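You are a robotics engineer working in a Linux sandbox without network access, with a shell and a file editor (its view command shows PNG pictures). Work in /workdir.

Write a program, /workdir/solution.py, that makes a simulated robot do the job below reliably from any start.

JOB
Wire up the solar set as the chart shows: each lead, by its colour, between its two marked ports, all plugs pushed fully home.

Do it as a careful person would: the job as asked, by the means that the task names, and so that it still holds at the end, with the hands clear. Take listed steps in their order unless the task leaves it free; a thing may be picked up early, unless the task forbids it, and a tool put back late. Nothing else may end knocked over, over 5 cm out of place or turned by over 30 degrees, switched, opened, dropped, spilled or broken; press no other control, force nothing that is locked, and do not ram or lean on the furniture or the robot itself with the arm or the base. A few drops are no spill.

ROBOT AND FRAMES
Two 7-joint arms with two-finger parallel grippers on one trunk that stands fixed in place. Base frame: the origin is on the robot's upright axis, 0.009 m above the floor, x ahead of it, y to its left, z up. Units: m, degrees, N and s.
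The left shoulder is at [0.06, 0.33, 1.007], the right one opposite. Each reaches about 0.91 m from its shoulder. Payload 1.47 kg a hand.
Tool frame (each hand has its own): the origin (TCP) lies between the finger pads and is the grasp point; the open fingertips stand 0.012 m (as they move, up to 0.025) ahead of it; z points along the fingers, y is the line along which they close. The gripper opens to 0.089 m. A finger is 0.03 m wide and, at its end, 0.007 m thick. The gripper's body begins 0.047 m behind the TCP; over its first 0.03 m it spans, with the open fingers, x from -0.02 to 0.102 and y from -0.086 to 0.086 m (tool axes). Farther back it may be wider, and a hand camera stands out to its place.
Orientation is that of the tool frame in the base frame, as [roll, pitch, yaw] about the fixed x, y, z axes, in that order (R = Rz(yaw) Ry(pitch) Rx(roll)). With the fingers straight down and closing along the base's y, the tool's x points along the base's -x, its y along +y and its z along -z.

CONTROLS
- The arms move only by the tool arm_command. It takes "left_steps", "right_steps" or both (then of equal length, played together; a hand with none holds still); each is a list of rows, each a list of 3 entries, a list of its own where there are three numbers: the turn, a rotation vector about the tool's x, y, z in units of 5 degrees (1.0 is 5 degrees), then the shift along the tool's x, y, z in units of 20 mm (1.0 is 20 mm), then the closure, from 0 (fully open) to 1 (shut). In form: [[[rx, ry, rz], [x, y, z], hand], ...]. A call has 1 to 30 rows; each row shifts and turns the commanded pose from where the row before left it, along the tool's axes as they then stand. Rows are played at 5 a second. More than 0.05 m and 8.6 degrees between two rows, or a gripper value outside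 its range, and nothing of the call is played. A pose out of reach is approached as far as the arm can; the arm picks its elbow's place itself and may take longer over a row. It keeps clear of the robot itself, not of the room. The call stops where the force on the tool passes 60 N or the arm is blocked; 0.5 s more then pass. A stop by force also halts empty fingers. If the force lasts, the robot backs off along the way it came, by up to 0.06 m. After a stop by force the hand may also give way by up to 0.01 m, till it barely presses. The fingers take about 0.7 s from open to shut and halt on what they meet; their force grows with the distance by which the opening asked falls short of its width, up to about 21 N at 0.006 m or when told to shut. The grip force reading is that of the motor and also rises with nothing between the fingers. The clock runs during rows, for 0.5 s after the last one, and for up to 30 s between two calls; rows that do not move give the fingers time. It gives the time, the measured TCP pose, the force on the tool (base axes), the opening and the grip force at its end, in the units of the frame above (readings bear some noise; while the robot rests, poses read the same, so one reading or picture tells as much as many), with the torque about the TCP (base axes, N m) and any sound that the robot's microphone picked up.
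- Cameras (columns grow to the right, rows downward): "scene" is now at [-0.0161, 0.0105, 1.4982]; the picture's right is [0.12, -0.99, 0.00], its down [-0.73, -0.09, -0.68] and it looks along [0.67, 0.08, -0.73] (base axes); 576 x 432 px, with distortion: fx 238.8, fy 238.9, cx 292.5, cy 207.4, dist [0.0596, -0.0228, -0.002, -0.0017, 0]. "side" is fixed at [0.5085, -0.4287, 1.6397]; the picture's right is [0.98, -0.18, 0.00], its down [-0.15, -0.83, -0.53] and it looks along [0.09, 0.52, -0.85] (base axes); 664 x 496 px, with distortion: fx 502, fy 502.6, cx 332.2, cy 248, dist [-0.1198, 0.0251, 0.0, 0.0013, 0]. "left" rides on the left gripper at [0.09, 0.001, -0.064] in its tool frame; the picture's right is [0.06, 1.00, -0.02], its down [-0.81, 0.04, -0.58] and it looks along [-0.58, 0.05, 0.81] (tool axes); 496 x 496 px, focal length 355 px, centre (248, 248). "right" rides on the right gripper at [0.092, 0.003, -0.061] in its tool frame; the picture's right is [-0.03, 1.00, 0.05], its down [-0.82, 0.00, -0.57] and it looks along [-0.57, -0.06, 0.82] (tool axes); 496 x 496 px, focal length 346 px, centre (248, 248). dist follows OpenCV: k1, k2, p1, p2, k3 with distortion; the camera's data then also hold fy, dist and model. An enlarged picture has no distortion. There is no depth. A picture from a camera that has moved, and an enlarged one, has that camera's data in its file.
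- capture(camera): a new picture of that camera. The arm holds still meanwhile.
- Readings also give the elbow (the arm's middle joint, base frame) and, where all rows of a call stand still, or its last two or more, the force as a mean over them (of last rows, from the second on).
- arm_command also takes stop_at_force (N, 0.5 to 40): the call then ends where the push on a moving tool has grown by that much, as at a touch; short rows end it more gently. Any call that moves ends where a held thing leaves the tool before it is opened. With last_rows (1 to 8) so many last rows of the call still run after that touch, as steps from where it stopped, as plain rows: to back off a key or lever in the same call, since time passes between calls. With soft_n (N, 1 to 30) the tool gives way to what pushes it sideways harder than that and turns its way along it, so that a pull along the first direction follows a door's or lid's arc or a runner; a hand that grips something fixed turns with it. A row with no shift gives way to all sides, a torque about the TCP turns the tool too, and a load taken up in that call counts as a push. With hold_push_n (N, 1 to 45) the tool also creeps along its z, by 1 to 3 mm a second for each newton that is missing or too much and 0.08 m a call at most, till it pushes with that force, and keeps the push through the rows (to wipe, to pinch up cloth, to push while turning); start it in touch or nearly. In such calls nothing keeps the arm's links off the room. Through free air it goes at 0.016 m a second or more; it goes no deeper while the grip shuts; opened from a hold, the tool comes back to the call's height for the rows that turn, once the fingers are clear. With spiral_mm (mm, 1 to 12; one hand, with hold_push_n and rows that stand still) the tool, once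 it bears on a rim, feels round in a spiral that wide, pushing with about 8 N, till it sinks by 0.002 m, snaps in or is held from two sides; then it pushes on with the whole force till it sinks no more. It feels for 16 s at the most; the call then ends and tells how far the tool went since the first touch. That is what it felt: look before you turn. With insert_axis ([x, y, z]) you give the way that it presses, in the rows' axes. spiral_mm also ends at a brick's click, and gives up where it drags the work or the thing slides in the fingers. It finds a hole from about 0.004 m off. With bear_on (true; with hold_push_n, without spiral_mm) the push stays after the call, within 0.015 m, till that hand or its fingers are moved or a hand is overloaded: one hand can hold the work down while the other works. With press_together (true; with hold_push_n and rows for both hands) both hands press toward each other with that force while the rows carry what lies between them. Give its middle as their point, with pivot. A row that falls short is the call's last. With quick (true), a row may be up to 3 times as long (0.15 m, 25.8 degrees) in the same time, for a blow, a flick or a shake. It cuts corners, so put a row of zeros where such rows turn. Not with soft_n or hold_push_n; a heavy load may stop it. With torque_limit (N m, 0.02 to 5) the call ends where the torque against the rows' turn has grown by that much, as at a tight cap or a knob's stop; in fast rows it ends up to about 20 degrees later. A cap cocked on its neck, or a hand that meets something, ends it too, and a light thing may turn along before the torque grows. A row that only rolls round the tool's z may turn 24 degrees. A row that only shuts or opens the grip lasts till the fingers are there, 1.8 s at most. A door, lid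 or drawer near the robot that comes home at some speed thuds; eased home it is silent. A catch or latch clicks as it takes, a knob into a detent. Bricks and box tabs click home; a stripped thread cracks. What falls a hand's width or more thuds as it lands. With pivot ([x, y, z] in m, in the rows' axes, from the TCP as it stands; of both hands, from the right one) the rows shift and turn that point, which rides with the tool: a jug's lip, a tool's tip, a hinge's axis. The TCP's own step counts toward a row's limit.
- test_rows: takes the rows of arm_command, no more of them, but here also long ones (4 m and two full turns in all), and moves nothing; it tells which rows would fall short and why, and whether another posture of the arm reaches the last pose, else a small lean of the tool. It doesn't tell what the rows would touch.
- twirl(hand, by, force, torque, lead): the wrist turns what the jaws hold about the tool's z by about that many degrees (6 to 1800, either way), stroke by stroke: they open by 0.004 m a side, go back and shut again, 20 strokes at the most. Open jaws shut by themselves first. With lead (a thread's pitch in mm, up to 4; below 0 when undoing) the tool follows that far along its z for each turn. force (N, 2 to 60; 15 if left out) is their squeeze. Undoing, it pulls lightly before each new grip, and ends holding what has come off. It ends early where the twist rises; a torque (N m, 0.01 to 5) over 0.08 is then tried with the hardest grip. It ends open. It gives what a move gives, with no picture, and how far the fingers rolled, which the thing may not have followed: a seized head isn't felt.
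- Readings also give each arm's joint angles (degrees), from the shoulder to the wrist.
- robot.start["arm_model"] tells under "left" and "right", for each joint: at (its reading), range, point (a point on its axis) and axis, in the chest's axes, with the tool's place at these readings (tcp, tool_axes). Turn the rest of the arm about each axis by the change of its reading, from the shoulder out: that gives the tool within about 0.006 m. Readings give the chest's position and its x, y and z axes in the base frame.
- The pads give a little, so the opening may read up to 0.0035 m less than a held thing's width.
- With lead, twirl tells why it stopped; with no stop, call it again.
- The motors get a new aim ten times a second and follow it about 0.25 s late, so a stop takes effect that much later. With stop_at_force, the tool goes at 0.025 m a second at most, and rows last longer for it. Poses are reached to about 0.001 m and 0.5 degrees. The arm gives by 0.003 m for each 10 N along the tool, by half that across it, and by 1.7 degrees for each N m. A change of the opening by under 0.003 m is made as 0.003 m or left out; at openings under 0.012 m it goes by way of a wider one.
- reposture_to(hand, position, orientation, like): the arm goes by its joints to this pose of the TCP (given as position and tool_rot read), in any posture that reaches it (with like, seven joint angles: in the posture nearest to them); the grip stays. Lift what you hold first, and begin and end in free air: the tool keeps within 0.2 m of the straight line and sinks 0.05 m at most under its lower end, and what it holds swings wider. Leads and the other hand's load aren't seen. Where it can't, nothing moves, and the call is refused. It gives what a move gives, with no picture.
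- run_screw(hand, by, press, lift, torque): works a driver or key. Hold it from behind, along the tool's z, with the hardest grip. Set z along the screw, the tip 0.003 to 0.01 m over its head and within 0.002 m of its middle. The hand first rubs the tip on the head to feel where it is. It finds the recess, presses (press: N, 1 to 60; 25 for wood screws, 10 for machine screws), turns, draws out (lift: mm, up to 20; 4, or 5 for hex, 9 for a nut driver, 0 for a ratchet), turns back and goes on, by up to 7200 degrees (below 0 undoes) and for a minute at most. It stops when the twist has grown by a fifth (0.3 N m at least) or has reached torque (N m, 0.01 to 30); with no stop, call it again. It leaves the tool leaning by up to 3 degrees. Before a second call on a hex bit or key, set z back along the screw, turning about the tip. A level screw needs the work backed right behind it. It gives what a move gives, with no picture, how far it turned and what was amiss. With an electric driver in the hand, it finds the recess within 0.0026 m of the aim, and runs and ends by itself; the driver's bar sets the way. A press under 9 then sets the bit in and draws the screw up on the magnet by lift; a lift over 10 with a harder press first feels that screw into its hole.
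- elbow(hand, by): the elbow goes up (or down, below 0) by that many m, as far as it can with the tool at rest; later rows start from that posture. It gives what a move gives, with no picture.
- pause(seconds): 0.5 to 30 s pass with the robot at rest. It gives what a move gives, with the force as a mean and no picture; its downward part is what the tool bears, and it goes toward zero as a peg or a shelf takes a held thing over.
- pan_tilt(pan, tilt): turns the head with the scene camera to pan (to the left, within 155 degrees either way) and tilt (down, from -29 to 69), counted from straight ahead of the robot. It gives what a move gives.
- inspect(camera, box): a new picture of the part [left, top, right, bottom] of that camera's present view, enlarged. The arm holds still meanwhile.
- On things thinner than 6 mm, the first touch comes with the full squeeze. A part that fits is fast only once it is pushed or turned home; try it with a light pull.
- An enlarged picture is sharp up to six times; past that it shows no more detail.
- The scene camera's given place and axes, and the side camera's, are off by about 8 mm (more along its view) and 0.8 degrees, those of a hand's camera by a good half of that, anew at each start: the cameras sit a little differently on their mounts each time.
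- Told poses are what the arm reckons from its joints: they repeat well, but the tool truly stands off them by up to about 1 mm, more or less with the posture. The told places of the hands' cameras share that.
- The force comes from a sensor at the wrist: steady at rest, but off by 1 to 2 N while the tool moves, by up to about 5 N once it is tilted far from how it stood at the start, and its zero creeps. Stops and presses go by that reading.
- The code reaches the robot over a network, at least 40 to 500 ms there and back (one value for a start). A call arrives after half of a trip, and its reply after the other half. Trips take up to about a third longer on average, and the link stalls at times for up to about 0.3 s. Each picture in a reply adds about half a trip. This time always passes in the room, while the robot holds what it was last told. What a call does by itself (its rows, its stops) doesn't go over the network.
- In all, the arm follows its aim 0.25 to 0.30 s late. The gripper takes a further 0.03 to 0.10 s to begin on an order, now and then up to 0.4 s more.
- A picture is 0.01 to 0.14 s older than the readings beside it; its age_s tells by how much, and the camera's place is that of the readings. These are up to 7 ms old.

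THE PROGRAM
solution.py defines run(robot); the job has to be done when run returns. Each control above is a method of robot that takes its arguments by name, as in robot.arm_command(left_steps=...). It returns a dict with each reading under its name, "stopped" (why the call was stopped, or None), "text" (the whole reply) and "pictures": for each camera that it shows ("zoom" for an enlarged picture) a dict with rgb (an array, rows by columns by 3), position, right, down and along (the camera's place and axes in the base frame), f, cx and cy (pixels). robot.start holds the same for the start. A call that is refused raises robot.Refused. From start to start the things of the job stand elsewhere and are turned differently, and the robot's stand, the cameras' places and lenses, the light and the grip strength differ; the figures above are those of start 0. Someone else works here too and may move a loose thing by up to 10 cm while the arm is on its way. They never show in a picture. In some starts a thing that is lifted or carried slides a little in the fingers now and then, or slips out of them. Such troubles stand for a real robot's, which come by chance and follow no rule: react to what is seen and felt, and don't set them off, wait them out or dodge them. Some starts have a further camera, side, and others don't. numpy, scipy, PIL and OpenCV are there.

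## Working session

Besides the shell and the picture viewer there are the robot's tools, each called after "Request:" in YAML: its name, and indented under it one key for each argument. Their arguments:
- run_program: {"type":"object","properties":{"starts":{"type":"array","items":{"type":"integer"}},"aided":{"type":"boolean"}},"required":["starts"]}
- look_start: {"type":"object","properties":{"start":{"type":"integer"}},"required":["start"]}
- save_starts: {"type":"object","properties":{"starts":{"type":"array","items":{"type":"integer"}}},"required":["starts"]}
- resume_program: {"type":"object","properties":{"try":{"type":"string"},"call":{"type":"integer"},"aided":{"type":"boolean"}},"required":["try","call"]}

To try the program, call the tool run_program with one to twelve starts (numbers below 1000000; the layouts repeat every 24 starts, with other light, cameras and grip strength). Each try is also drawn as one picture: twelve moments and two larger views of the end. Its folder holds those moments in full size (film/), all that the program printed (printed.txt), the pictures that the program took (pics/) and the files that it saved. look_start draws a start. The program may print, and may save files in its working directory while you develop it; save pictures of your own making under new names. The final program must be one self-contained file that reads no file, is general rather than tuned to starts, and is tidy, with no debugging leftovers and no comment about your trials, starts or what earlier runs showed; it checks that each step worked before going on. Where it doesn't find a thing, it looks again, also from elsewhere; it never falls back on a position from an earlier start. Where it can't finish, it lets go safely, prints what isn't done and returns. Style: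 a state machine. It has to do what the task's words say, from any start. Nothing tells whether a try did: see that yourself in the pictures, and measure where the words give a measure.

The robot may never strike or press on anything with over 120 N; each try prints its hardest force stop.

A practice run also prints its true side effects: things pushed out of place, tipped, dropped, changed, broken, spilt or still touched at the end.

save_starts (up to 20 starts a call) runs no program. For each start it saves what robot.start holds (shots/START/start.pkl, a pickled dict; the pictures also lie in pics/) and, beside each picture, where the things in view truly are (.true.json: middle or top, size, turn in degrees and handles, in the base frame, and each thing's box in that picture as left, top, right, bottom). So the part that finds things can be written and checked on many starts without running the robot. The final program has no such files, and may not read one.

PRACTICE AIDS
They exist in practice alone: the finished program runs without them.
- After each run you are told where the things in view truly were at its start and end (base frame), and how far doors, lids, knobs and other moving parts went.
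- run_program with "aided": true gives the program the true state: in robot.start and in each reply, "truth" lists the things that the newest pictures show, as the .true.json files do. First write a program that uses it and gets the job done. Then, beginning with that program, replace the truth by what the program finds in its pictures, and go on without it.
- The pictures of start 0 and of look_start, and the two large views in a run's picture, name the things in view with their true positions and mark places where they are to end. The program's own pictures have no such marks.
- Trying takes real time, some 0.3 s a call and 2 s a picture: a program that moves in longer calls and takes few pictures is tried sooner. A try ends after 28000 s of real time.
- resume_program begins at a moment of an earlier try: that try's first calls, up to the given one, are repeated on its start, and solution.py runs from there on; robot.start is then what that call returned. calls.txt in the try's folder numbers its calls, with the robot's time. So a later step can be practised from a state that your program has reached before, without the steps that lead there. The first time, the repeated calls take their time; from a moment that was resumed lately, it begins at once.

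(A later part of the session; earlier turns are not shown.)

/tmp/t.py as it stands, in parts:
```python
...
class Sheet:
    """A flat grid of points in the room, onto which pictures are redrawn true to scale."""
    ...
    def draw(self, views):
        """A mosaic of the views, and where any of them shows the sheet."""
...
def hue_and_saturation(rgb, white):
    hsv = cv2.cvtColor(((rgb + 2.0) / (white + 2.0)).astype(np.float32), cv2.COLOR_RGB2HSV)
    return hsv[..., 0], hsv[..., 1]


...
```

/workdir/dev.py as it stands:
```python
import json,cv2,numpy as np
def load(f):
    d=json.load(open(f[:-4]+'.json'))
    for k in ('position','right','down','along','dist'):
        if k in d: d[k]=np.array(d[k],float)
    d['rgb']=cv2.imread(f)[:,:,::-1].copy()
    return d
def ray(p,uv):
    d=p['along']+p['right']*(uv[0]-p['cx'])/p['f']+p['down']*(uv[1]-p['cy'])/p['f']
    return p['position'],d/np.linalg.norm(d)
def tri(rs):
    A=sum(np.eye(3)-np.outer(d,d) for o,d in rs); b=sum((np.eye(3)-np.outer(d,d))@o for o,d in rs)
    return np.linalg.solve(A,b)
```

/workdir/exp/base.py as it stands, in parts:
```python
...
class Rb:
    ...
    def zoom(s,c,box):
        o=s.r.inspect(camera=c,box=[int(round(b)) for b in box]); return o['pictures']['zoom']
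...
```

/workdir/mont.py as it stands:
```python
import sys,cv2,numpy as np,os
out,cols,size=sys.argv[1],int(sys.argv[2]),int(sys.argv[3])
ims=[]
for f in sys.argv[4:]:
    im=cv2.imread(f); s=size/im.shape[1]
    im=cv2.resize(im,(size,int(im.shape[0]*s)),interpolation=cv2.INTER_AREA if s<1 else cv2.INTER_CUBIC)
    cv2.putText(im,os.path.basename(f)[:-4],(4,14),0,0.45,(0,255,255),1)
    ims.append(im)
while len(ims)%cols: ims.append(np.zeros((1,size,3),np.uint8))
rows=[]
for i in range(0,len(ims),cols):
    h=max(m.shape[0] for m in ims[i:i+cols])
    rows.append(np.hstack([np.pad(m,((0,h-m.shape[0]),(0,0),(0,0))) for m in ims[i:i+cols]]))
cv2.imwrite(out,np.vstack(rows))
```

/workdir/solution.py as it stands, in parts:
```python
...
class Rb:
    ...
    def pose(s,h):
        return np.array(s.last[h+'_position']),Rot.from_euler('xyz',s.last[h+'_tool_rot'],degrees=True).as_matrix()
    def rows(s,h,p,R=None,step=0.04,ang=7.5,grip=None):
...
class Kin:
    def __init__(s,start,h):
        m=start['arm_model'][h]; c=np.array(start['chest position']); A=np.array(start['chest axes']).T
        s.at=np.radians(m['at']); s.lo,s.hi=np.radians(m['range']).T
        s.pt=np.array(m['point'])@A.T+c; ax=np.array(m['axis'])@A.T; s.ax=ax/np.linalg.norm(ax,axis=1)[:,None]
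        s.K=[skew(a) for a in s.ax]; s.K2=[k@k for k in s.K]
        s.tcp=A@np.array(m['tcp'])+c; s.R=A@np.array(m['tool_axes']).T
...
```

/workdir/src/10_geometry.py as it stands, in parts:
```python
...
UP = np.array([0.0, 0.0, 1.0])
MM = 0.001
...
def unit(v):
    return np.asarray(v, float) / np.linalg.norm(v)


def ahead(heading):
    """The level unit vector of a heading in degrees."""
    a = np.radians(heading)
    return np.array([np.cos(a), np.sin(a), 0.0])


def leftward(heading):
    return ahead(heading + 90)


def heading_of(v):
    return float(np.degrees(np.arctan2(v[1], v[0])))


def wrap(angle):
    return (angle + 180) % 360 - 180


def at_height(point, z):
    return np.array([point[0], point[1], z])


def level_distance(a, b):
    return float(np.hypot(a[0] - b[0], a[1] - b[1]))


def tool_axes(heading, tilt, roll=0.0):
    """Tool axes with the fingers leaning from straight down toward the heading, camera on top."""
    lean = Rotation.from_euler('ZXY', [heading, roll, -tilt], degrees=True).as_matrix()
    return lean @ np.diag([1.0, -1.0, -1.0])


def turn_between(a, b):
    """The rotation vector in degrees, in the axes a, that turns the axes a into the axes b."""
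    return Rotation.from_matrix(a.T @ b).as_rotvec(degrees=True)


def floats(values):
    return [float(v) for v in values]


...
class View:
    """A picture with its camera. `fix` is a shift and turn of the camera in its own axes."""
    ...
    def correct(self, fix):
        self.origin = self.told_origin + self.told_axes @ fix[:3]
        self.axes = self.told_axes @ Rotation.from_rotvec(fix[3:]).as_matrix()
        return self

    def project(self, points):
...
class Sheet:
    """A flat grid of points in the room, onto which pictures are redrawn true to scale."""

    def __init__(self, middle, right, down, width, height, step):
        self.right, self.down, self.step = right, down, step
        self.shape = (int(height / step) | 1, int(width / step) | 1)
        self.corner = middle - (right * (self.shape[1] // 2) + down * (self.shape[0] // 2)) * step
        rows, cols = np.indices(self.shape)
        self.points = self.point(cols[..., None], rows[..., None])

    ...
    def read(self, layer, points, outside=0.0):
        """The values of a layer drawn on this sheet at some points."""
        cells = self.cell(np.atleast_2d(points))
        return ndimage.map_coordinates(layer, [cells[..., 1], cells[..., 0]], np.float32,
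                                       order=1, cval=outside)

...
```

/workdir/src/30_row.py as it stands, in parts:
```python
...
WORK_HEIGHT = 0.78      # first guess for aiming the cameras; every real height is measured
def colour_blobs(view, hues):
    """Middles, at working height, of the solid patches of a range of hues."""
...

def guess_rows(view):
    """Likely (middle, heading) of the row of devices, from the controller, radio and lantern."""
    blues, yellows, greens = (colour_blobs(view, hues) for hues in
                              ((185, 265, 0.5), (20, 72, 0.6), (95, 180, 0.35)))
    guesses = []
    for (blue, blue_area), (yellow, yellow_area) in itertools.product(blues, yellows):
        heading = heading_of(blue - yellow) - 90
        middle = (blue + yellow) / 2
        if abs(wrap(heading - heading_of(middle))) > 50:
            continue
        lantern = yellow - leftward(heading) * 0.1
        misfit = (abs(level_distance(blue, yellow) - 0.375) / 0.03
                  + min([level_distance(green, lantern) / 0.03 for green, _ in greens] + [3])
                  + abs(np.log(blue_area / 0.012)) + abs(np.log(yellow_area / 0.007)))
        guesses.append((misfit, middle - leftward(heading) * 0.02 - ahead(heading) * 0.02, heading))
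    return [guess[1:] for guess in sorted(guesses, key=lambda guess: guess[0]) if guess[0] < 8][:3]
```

```bash
cd /workdir; python3 - <<'EOF'
s=open('src/30_row.py').read()
i=s.index('def guess_rows')
s=s[:i]+'''def guess_rows(view):
    """Likely (middle, heading) of the row of devices, from the controller, radio and lantern."""
    blues, yellows, greens = (colour_blobs(view, hues) for hues in
                              ((185, 265, 0.5), (20, 72, 0.65), (100, 185, 0.4)))
    guesses = []
    for partners, others, gap, other_gap in ((yellows, greens, 0.375, 0.475), (greens, yellows, 0.475, 0.375)):
        for (blue, blue_area), (partner, area) in itertools.product(blues, partners):
            heading = heading_of(blue - partner) - 90
            middle = blue - leftward(heading) * 0.21 - ahead(heading) * 0.02
            third = blue - leftward(heading) * other_gap
            misfit = (abs(level_distance(blue, partner) - gap) / 0.03
                      + min([level_distance(other, third) / 0.03 for other, _ in others] + [3])
                      + abs(np.log(blue_area / 0.012)) + abs(np.log(area / 0.006)))
            if misfit < 8 and abs(wrap(heading - heading_of(middle))) < 50:
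                guesses.append((misfit, at_height(middle, WORK_HEIGHT), heading))
    return [guess[1:] for guess in sorted(guesses, key=lambda guess: guess[0])][:2]

'''
open('src/30_row.py','w').write(s)
EOF
cat > src/20_robot.py <<'EOF'

# ---------------------------------------------------------------- the robot

FULL_OPENING = 0.089
HEEL = np.array([-0.015, 0.0, 0.025])   # lower corner of the nearly shut pads, in tool axes
TOE = np.array([0.015, 0.0, 0.025])     # their corner on the camera's side


class Camera:
    def __init__(self, robot, name):
        self.robot, self.name = robot, name
        self.fix = np.zeros(6)
        self.whole = View(robot.start['pictures'][name])

    def capture(self):
        self.whole = View(self.robot.capture(camera=self.name)['pictures'][self.name], self.fix)
        return self.whole

    def present(self):
        """The camera as it stands now, for aiming."""
        return self.whole.correct(self.fix)

    def enlarge(self, points):
        """An enlarged view that holds the given points as far as the camera sees them."""
        whole = self.present()
        pixels = np.clip(whole.project(points), 0, whole.size)
        share = np.clip(np.max(np.ptp(pixels, axis=0) / whole.size), 1 / 6, 0.98)
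        span = np.ceil(whole.size * share)
        corner = np.clip(np.round((pixels.min(0) + pixels.max(0) - span) / 2), 0, whole.size - span)
        reply = self.robot.inspect(camera=self.name, box=[int(v) for v in (*corner, *(corner + span))])
        return View(reply['pictures']['zoom'], self.fix)

    def enlarge_about(self, point, radius):
        right = self.present().axes[:, 0] * radius
        return self.enlarge([point - right, point + right])


class HandCamera(Camera):
    def __init__(self, robot, arm):
        super().__init__(robot, arm.name)
        self.arm = arm
        self.mount_origin = arm.axes.T @ (self.whole.told_origin - arm.position)
        self.mount_axes = arm.axes.T @ self.whole.told_axes

    def present(self):
        self.whole.told_origin = self.arm.position + self.arm.axes @ self.mount_origin
        self.whole.told_axes = self.arm.axes @ self.mount_axes
        return self.whole.correct(self.fix)

    def stand_for(self, point, axes, distance, right=0.0, down=0.0):
        """The TCP's place from which the point shows that many degrees right of and below the middle."""
        sight = unit([np.tan(np.radians(right)), np.tan(np.radians(down)), 1.0])
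        return point - axes @ (self.mount_origin + self.mount_axes @ sight * distance)


class Kinematics:
    def __init__(self, start, name):
        model = start['arm_model'][name]
        chest, chest_axes = np.array(start['chest position']), np.array(start['chest axes'])
        self.readings = np.radians(model['at'])
        self.low, self.high = np.radians(model['range']).T
        self.points = np.array(model['point']) @ chest_axes + chest
        self.hinges = np.array([unit(axis) for axis in np.array(model['axis']) @ chest_axes])
        self.crosses = [np.cross(np.eye(3), hinge) for hinge in self.hinges]
        self.tcp = np.array(model['tcp']) @ chest_axes + chest
        self.axes = chest_axes.T @ np.array(model['tool_axes']).T
        self.shoulder = self.points[0]
        elbow, wrist = self.points[3], self.points[5]
        self.length = np.linalg.norm(elbow - self.shoulder) + np.linalg.norm(wrist - elbow)
        to_wrist = self.axes.T @ (wrist - self.tcp)
        self.hand_length, self.wrist_offset = -to_wrist[2], np.hypot(*to_wrist[:2])

    def forward(self, angles):
        """TCP, tool axes, and each joint's point and axis, for angles in radians."""
        turn, shift, points, hinges = np.eye(3), np.zeros(3), [], []
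        for point, hinge, cross, angle in zip(self.points, self.hinges, self.crosses, angles - self.readings):
            points.append(turn @ point + shift)
            hinges.append(turn @ hinge)
            step = np.eye(3) + np.sin(angle) * cross + (1 - np.cos(angle)) * cross @ cross
            shift = shift + turn @ (point - step @ point)
            turn = turn @ step
        return turn @ self.tcp + shift, turn @ self.axes, np.array(points), np.array(hinges)

    def elbow_up_angles(self, position, axes):
        """Joint angles in degrees that reach a pose with the elbow up, or None."""
        swing = np.radians(heading_of(position - axes[:, 2] * self.hand_length - self.shoulder))
        angles = np.array([swing * np.sign(self.hinges[0][2]), 0.0, 0.0, 1.7, 0.0, 1.0, 0.0])
        for _ in range(80):
            tcp, tool, points, hinges = self.forward(angles)
            error = np.append(position - tcp, 0.3 * Rotation.from_matrix(axes @ tool.T).as_rotvec())
            if np.linalg.norm(error) < 5e-4:
                return np.degrees(angles)
            jacobian = np.vstack([np.cross(hinges, tcp - points).T, 0.3 * hinges.T])
            step = jacobian.T @ np.linalg.solve(jacobian @ jacobian.T + 1e-4 * np.eye(6), error)
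            angles = np.clip(angles + step * min(1, 0.3 / np.abs(step).max()), self.low + 0.05, self.high - 0.05)
        return None

    def spare_reach(self, position, axes):
        """How much farther the arm could stretch at this pose; below zero it is out of reach."""
        to_wrist = position - axes[:, 2] * self.hand_length - self.shoulder
        along = to_wrist @ axes[:, 2]
        across = np.sqrt(max(to_wrist @ to_wrist - along ** 2, 0.0))
        return self.length - np.hypot(along, across - self.wrist_offset)


class Arm:
    """One arm: keeps the commanded pose and turns wanted poses into rows."""

    def __init__(self, robot, name):
        self.robot, self.name = robot, name
        self.side = 1 if name == 'left' else -1
        self.kinematics = Kinematics(robot.start, name)
        self.heard = []
        self.take(robot.start)
        self.aim, self.aim_axes = self.position, self.axes
        self.closure = float(np.clip(1 - self.width / FULL_OPENING, 0, 1))
        self.camera = HandCamera(robot, self)
        self.parked = False

    def take(self, reply):
        self.position = np.array(reply[self.name + '_position'], float)
        self.axes = Rotation.from_euler('xyz', reply[self.name + '_tool_rot'], degrees=True).as_matrix()
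        self.force = np.array(reply[self.name + '_force'], float)
        self.width = reply[self.name + '_width']
        self.stopped = reply.get('stopped')
        self.heard += [line for line in reply['text'].splitlines() if line.startswith('heard')]
        DBG.reply(self, reply)  # DBG

    def rows(self, poses, stride, twist):
        """Rows along straight lines through the poses, and the pose at the end of each row."""
        rows, ends = [], []
        position, axes = self.aim, self.aim_axes
        for goal, goal_axes in poses:
            turn = turn_between(axes, goal_axes)
            count = int(np.ceil(max(np.linalg.norm(goal - position) / stride, np.linalg.norm(turn) / twist, 0.1)))
            shift = (goal - position) / count
            for _ in range(count):
                rows.append([floats(turn / count / 5), floats(axes.T @ shift / 0.02), self.closure])
                position = position + shift
                axes = axes @ Rotation.from_rotvec(turn / count, degrees=True).as_matrix()
                ends.append((position, axes))
        return rows, ends

    def can_follow(self, poses):
        rows, _ = self.rows(poses, 0.12, 30)
        try:
            reply = self.robot.test_rows(**{self.name + '_steps': rows[:30]})
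        except self.robot.Refused:
            return False
        DBG.log('test_rows', {k: v for k, v in reply.items() if k not in ('truth', 'pictures')})  # DBG
        return True

    def follow(self, poses, stride=0.04, twist=8.0, **options):
        """Moves through the poses; tells whether it got to the end without a stop."""
        self.parked = False
        rows, ends = self.rows(poses, stride, twist)
        for first in range(0, len(rows), 30):
            way = [(self.aim, self.aim_axes)] + ends[first:first + 30]
            self.take(self.robot.arm_command(**{self.name + '_steps': rows[first:first + 30]}, **options))
            if self.stopped:
                self.aim, self.aim_axes = self.nearest_on(way)
                return False
            self.aim, self.aim_axes = way[-1]
        return True

    def nearest_on(self, way):
        """Where a stop has left the commanded pose: on the way, as far along as the tool got."""
        best = (4 * MM, self.position, self.axes)
        for (start, start_axes), (end, end_axes) in zip(way, way[1:]):
            turn = turn_between(start_axes, end_axes)
            line = np.append(end - start, turn * MM)
            here = np.append(self.position - start, turn_between(start_axes, self.axes) * MM)
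            share = np.clip(here @ line / max(line @ line, 1e-12), 0, 1)
            miss = np.linalg.norm(here - share * line)
            if miss < best[0]:
                best = (miss, start + share * (end - start),
                        start_axes @ Rotation.from_rotvec(turn * share, degrees=True).as_matrix())
        return best[1:]

    def move(self, position, axes=None, **options):
        return self.follow([(position, self.aim_axes if axes is None else axes)], **options)

    def settle(self, position, tolerance=0.4 * MM):
        """Trims away what the last move has left between the tool and a position close by."""
        for _ in range(3):
            error = position - self.position
            if not tolerance < np.linalg.norm(error) < 0.01:
                break
            self.move(self.aim + error)

    def set_opening(self, width):
        self.closure = float(np.clip(1 - width / FULL_OPENING, 0, 1))
        self.move(self.aim)

    def rest(self):
        self.take(self.robot.pause(seconds=0.5))

    def reposture(self, position, axes):
        angles = self.kinematics.elbow_up_angles(position, axes)
        if angles is None:
            return False
        try:
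            self.take(self.robot.reposture_to(
                hand=self.name, position=floats(position), like=floats(angles),
                orientation=floats(Rotation.from_matrix(axes).as_euler('xyz', degrees=True))))
        except self.robot.Refused:
            return False
        self.parked = False
        self.aim, self.aim_axes = (self.position, self.axes) if self.stopped else (position, axes)
        return not self.stopped

EOF
cat > src/dbg.py <<'EOF'


class DBG:
    t = 0
    truth = None
    verbose = False
    n = 0

    @staticmethod
    def log(*a):
        with np.printoptions(precision=4, suppress=True, linewidth=200, legacy='1.25'):
            import builtins
            with open('log.txt', 'a') as f:
                builtins.print('[%.0f]' % DBG.t, *[round(float(x), 4) if isinstance(x, (float, np.floating)) else x for x in a], file=f)

    @staticmethod
    def reply(arm, reply):
        DBG.t = reply['t']
        arm.joints = reply[arm.name + '_joint angles']
        arm.elbow = reply[arm.name + '_elbow']
        extra = [l for l in reply['text'].splitlines() if not l.startswith(('t:', 'left_', 'right_', 'chest', 'head pan', 'left joints', 'right joints')) and 'as much as was asked' not in l]
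        if extra or DBG.verbose:
            DBG.log('   ', arm.name, arm.position, arm.force, arm.width, arm.joints, extra)

    @staticmethod
    def save(name, img):
        DBG.n += 1
        img = np.clip(img, 0, 255).astype(np.uint8)
        cv2.imwrite('d%03d_%s.jpg' % (DBG.n, name), img[..., ::-1] if img.ndim == 3 else img)

    @staticmethod
    def dump(name, obj):
        import pickle
        pickle.dump(obj, open(name + '.pkl', 'wb'))

EOF
cat src/10_geometry.py src/dbg.py src/20_robot.py src/30_row.py - > solution.py <<'EOF'
def run(robot):
    scene=Camera(robot,'scene')
    pan=robot.start['head pan, tilt'][0]
    for h in ('left','right'):
        a=Arm(robot,h)
        az=a.side*max(20,a.side*pan+10)
        p=at_height(a.kinematics.shoulder+ahead(az)*0.42,1.27)
        DBG.log(a.reposture(p,tool_axes(az,30)),a.joints,a.elbow)
    a.can_follow([(a.aim+UP*-0.1,a.aim_axes)])
    a.can_follow([(a.aim+UP*-0.1,a.aim_axes),(a.aim+ahead(0)*0.6,a.aim_axes)])
    a.can_follow([(a.aim,tool_axes(az+100,30)),(a.aim,tool_axes(az+220,10))])
    v=scene.capture()
    g=guess_rows(v); DBG.log(g)
    m,hd=g[0]
    for s in (0.36,0.12,-0.12,-0.36):
        scene.enlarge_about(m+leftward(hd)*s,0.16)
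    scene.enlarge_about(m+ahead(hd)*0.25+UP*0.2,0.3)
EOF
```

```text
(no output)
```

Request:
run_program:
  starts: [0,11,13,18,19]
  aided: true

```text
start 0: the program crashed; ended at 9 s after 6 calls; force stops 0; side effects: none; picture: runs/010_start0/film.png
truly, at the start (base frame, m): yellow lead middle [0.524, 0.368, 0.734]; yellow plug middle [0.499, 0.51, 0.737], turned 11.0 degrees; yellow plug middle [0.54, 0.229, 0.737], turned -158.0 degrees; red lead middle [0.588, 0.33, 0.734]; red plug middle [0.567, 0.467, 0.737], turned -13.0 degrees; red plug middle [0.631, 0.2, 0.737], turned -139.0 degrees; blue lead middle [0.551, 0.073, 0.734]; blue plug middle [0.498, 0.351, 0.737], turned 9.0 degrees; blue plug middle [0.565, -0.209, 0.737], turned -177.0 degrees; green lead middle [0.613, -0.033, 0.734]; green plug middle [0.636, 0.163, 0.737], turned -4.0 degrees; green plug middle [0.651, -0.215, 0.737], turned -144.0 degrees; black lead middle [0.673, -0.096, 0.734]; black plug middle [0.681, 0.043, 0.736], turned -22.0 degrees; black plug middle [0.68, -0.237, 0.736], turned -172.0 degrees
truly, at the end (base frame, m): yellow lead middle [0.524, 0.368, 0.734]; yellow plug middle [0.499, 0.51, 0.737], turned 11.0 degrees; yellow plug middle [0.54, 0.229, 0.737], turned -158.0 degrees; red lead middle [0.588, 0.33, 0.734]; red plug middle [0.567, 0.467, 0.737], turned -13.0 degrees; red plug middle [0.631, 0.2, 0.737], turned -139.0 degrees; blue lead middle [0.551, 0.073, 0.734]; blue plug middle [0.498, 0.351, 0.737], turned 9.0 degrees; blue plug middle [0.565, -0.209, 0.737], turned -177.0 degrees; green lead middle [0.613, -0.033, 0.734]; green plug middle [0.636, 0.163, 0.737], turned -4.0 degrees; green plug middle [0.651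, -0.215, 0.737], turned -144.0 degrees; black lead middle [0.673, -0.096, 0.734]; black plug middle [0.681, 0.043, 0.736], turned -22.0 degrees; black plug middle [0.68, -0.237, 0.736], turned -172.0 degrees
Traceback (most recent call last):
  File "solution.py", line 495, in run
    m,hd=g[0]
         ~^^^
IndexError: list index out of range

start 11: the program ran to its end; ended at 11 s after 11 calls; force stops 0; side effects: none; picture: runs/010_start11/film.png
truly, at the start (base frame, m): yellow lead middle [0.612, 0.401, 0.746]; yellow plug middle [0.58, 0.538, 0.748], turned 31.0 degrees; yellow plug middle [0.619, 0.256, 0.748], turned -175.0 degrees; red lead middle [0.628, 0.27, 0.748]; red plug middle [0.578, 0.402, 0.749], turned 6.0 degrees; red plug middle [0.691, 0.144, 0.748], turned -143.0 degrees; blue lead middle [0.677, 0.155, 0.745]; blue plug middle [0.636, 0.434, 0.748], turned 10.0 degrees; blue plug middle [0.695, -0.124, 0.748], turned -163.0 degrees; green lead middle [0.599, -0.105, 0.745]; green plug middle [0.547, 0.088, 0.748], turned 24.0 degrees; green plug middle [0.626, -0.301, 0.748], turned 170.0 degrees; black lead middle [0.645, -0.119, 0.745]; black plug middle [0.645, 0.024, 0.747], turned -12.0 degrees; black plug middle [0.696, -0.249, 0.747], turned -164.0 degrees
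truly, at the end (base frame, m): yellow lead middle [0.612, 0.401, 0.746]; yellow plug middle [0.58, 0.538, 0.748], turned 31.0 degrees; yellow plug middle [0.619, 0.256, 0.748], turned -175.0 degrees; red lead middle [0.628, 0.27, 0.748]; red plug middle [0.578, 0.402, 0.749], turned 6.0 degrees; red plug middle [0.691, 0.144, 0.748], turned -143.0 degrees; blue lead middle [0.677, 0.155, 0.745]; blue plug middle [0.636, 0.434, 0.748], turned 10.0 degrees; blue plug middle [0.695, -0.124, 0.748], turned -163.0 degrees; green lead middle [0.599, -0.105, 0.745]; green plug middle [0.547, 0.088, 0.748], turned 24.0 degrees; green plug middle [0.626, -0.301, 0.748], turned 170.0 degrees; black lead middle [0.645, -0.119, 0.745]; black plug middle [0.645, 0.024, 0.747], turned -12.0 degrees; black plug middle [0.696, -0.249, 0.747], turned -164.0 degrees

start 13: the program ran to its end; ended at 8 s after 11 calls; force stops 0; side effects: none; picture: runs/010_start13/film.png
truly, at the start (base frame, m): yellow lead middle [0.657, 0.239, 0.734]; yellow plug middle [0.737, 0.347, 0.737], turned -61.0 degrees; yellow plug middle [0.636, 0.106, 0.736], turned -173.0 degrees; red lead middle [0.68, 0.134, 0.734]; red plug middle [0.718, 0.268, 0.736], turned -30.0 degrees; red plug middle [0.7, -0.006, 0.736], turned -158.0 degrees; blue lead middle [0.589, -0.076, 0.735]; blue plug middle [0.591, 0.202, 0.736], turned -7.0 degrees; blue plug middle [0.528, -0.343, 0.736], turned 157.0 degrees; green lead middle [0.588, -0.17, 0.734]; green plug middle [0.627, 0.019, 0.737], turned -37.0 degrees; green plug middle [0.58, -0.362, 0.736], turned 170.0 degrees; black lead middle [0.638, -0.247, 0.733]; black plug middle [0.693, -0.113, 0.735], turned -23.0 degrees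; black plug middle [0.627, -0.384, 0.735], turned -167.0 degrees
truly, at the end (base frame, m): yellow lead middle [0.657, 0.239, 0.734]; yellow plug middle [0.737, 0.347, 0.737], turned -61.0 degrees; yellow plug middle [0.636, 0.106, 0.736], turned -173.0 degrees; red lead middle [0.68, 0.134, 0.734]; red plug middle [0.718, 0.268, 0.736], turned -30.0 degrees; red plug middle [0.7, -0.006, 0.736], turned -158.0 degrees; blue lead middle [0.589, -0.076, 0.735]; blue plug middle [0.591, 0.202, 0.736], turned -7.0 degrees; blue plug middle [0.528, -0.343, 0.736], turned 157.0 degrees; green lead middle [0.588, -0.17, 0.734]; green plug middle [0.627, 0.019, 0.737], turned -37.0 degrees; green plug middle [0.58, -0.362, 0.736], turned 170.0 degrees; black lead middle [0.638, -0.247, 0.733]; black plug middle [0.693, -0.113, 0.735], turned -23.0 degrees; black plug middle [0.627, -0.384, 0.735], turned -167.0 degrees

start 18: the program ran to its end; ended at 8 s after 11 calls; force stops 0; side effects: none; picture: runs/010_start18/film.png
truly, at the start (base frame, m): yellow lead middle [0.607, -0.201, 0.751]; yellow plug middle [0.715, -0.103, 0.753], turned -46.0 degrees; yellow plug middle [0.489, -0.284, 0.753], turned 119.0 degrees; red lead middle [0.629, -0.256, 0.751]; red plug middle [0.744, -0.198, 0.753], turned -30.0 degrees; red plug middle [0.5, -0.31, 0.753], turned 123.0 degrees; blue lead middle [0.462, -0.492, 0.75]; blue plug middle [0.659, -0.285, 0.753], turned -44.0 degrees; blue plug middle [0.263, -0.697, 0.753], turned 136.0 degrees; green lead middle [0.288, -0.488, 0.75]; green plug middle [0.414, -0.334, 0.753], turned -48.0 degrees; green plug middle [0.141, -0.621, 0.753], turned 121.0 degrees; black lead middle [0.398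, -0.52, 0.75]; black plug middle [0.498, -0.409, 0.752], turned -35.0 degrees; black plug middle [0.285, -0.616, 0.752], turned 128.0 degrees
truly, at the end (base frame, m): yellow lead middle [0.607, -0.201, 0.751]; yellow plug middle [0.715, -0.103, 0.753], turned -46.0 degrees; yellow plug middle [0.489, -0.284, 0.753], turned 119.0 degrees; red lead middle [0.629, -0.256, 0.751]; red plug middle [0.744, -0.198, 0.753], turned -30.0 degrees; red plug middle [0.5, -0.31, 0.753], turned 123.0 degrees; blue lead middle [0.462, -0.492, 0.75]; blue plug middle [0.659, -0.285, 0.753], turned -44.0 degrees; blue plug middle [0.263, -0.697, 0.753], turned 136.0 degrees; green lead middle [0.288, -0.488, 0.75]; green plug middle [0.414, -0.334, 0.753], turned -48.0 degrees; green plug middle [0.141, -0.621, 0.753], turned 121.0 degrees; black lead middle [0.398, -0.52, 0.75]; black plug middle [0.498, -0.409, 0.752], turned -35.0 degrees; black plug middle [0.285, -0.616, 0.752], turned 128.0 degrees

start 19: the program ran to its end; ended at 11 s after 11 calls; force stops 0; side effects: none; picture: runs/010_start19/film.png
truly, at the start (base frame, m): yellow lead middle [0.269, 0.559, 0.749]; yellow plug middle [0.173, 0.665, 0.751], turned 52.0 degrees; yellow plug middle [0.321, 0.427, 0.751], turned -167.0 degrees; red lead middle [0.426, 0.523, 0.749]; red plug middle [0.319, 0.609, 0.751], turned 66.0 degrees; red plug middle [0.544, 0.442, 0.751], turned -132.0 degrees; blue lead middle [0.49, 0.258, 0.748]; blue plug middle [0.321, 0.482, 0.751], turned 27.0 degrees; blue plug middle [0.668, 0.045, 0.751], turned -122.0 degrees; green lead middle [0.656, 0.181, 0.748]; green plug middle [0.514, 0.323, 0.751], turned 45.0 degrees; green plug middle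 [0.798, 0.039, 0.751], turned -135.0 degrees; black lead middle [0.649, 0.195, 0.751]; black plug middle [0.583, 0.321, 0.75], turned 17.0 degrees; black plug middle [0.766, 0.138, 0.75], turned -88.0 degrees
truly, at the end (base frame, m): yellow lead middle [0.269, 0.559, 0.749]; yellow plug middle [0.173, 0.665, 0.751], turned 52.0 degrees; yellow plug middle [0.321, 0.427, 0.751], turned -167.0 degrees; red lead middle [0.426, 0.523, 0.749]; red plug middle [0.319, 0.609, 0.751], turned 66.0 degrees; red plug middle [0.544, 0.442, 0.751], turned -132.0 degrees; blue lead middle [0.49, 0.258, 0.748]; blue plug middle [0.321, 0.482, 0.751], turned 27.0 degrees; blue plug middle [0.668, 0.045, 0.751], turned -122.0 degrees; green lead middle [0.656, 0.181, 0.748]; green plug middle [0.514, 0.323, 0.751], turned 45.0 degrees; green plug middle [0.798, 0.039, 0.751], turned -135.0 degrees; black lead middle [0.649, 0.195, 0.751]; black plug middle [0.583, 0.321, 0.75], turned 17.0 degrees; black plug middle [0.766, 0.138, 0.75], turned -88.0 degrees
```

```bash
cd /workdir; ls runs/010_start19; cut -c1-900 runs/010_start19/log.txt; cat src/10_geometry.py src/30_row.py - > /tmp/t.py <<'EOF'
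import sys,glob,pickle; sys.path.insert(0,'/workdir')
from dev import load
v=View(load(sorted(glob.glob('runs/010_start0/pics/*scene.png'))[-1]))
for h in ((185, 265, 0.5), (20, 72, 0.65), (100, 185, 0.4)): print(colour_blobs(v,h))
smooth = cv2.GaussianBlur(v.rgb.astype(np.float32), (0, 0), 1.0)
bright = smooth[smooth.sum(-1) > np.percentile(smooth.sum(-1), 70)]
hue, saturation = hue_and_saturation(smooth, np.median(bright, 0))
for u,w in ((240,200),(329,198),(351,200)): print(smooth[w,u],hue[w,u],saturation[w,u])
ims=[]
for i in (11,13,18,19):
    v=View(load(sorted(glob.glob(f'runs/010_start{i}/pics/*scene.png'))[-1]))
    m,hd=guess_rows(v)[0]
    vs=[View(load(f)) for f in sorted(glob.glob(f'runs/010_start{i}/pics/*zoom.png'))]
    im,_=Sheet(m,-leftward(hd),-UP,0.96,0.11,0.0005).draw(vs[:4]); ims.append(im)
cv2.imwrite('v/a.png',np.vstack(ims)[:,:,::-1].astype(np.uint8))
EOF
python3 /tmp/t.py; python3 mont.py v/b.png 4 480 $(for i in 11 13 18 19; do ls runs/010_start$i/pics/*zoom.png | tail -1; done)
```

```text
calls.txt
film
film.png
log.txt
pics
printed.txt
solution.py
[4] True [-39.9, -27.0, -1.8, 103.9, -1.5, 72.9, 1.0] [-0.007, 0.276, 1.2921]
[8] True [-19.7, -26.8, -0.2, 103.7, -0.1, 73.0, 0.2] [-0.0199, -0.301, 1.292]
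[8] test_rows {'stopped': None, 'text': 'every row is in reach', 'every row is in reach': ''}
[8] test_rows {'stopped': None, 'text': 'right hand would fall short: row 5, 6, 7 (row 5: the arm is stretched; short by 0.103 m and 0.0 degrees; no clear posture reaches the last pose from here)', 'right hand would fall short': 'row 5, 6, 7 (row 5: the arm is stretched; short by 0.103 m and 0.0 degrees; no clear posture reaches the last pose from here)'}
[8] test_rows {'stopped': None, 'text': 'right hand would fall short: row 6, 7, 8, 9 (row 6: the arm is stretched; short by 0.001 m and 18.0 degrees; another posture of the arm reaches the last pose)', 'right hand would fall short': 'row 6, 7, 8, 9 (row 6: the arm is stretched; short by 0.001 m and 18.0 degrees; another posture of the arm reaches the last pose)'}
[8] [(array([0.6047, 0.4079, 0.78  ]), 47.24081113242593), (array([0.5891, 0.4585, 0.78  ]), 40.225724536959035)]
[(array([0.66318735, 0.31200632, 0.795     ]), np.float64(0.007085397353546096))]
[]
[]
[42.56641  44.70855  88.813126] 232.2132 0.62757236
[140.75728   95.78097   44.203053] 38.70595 0.57352877
[53.0844   76.19209  51.457455] 145.71051 0.39415562
```

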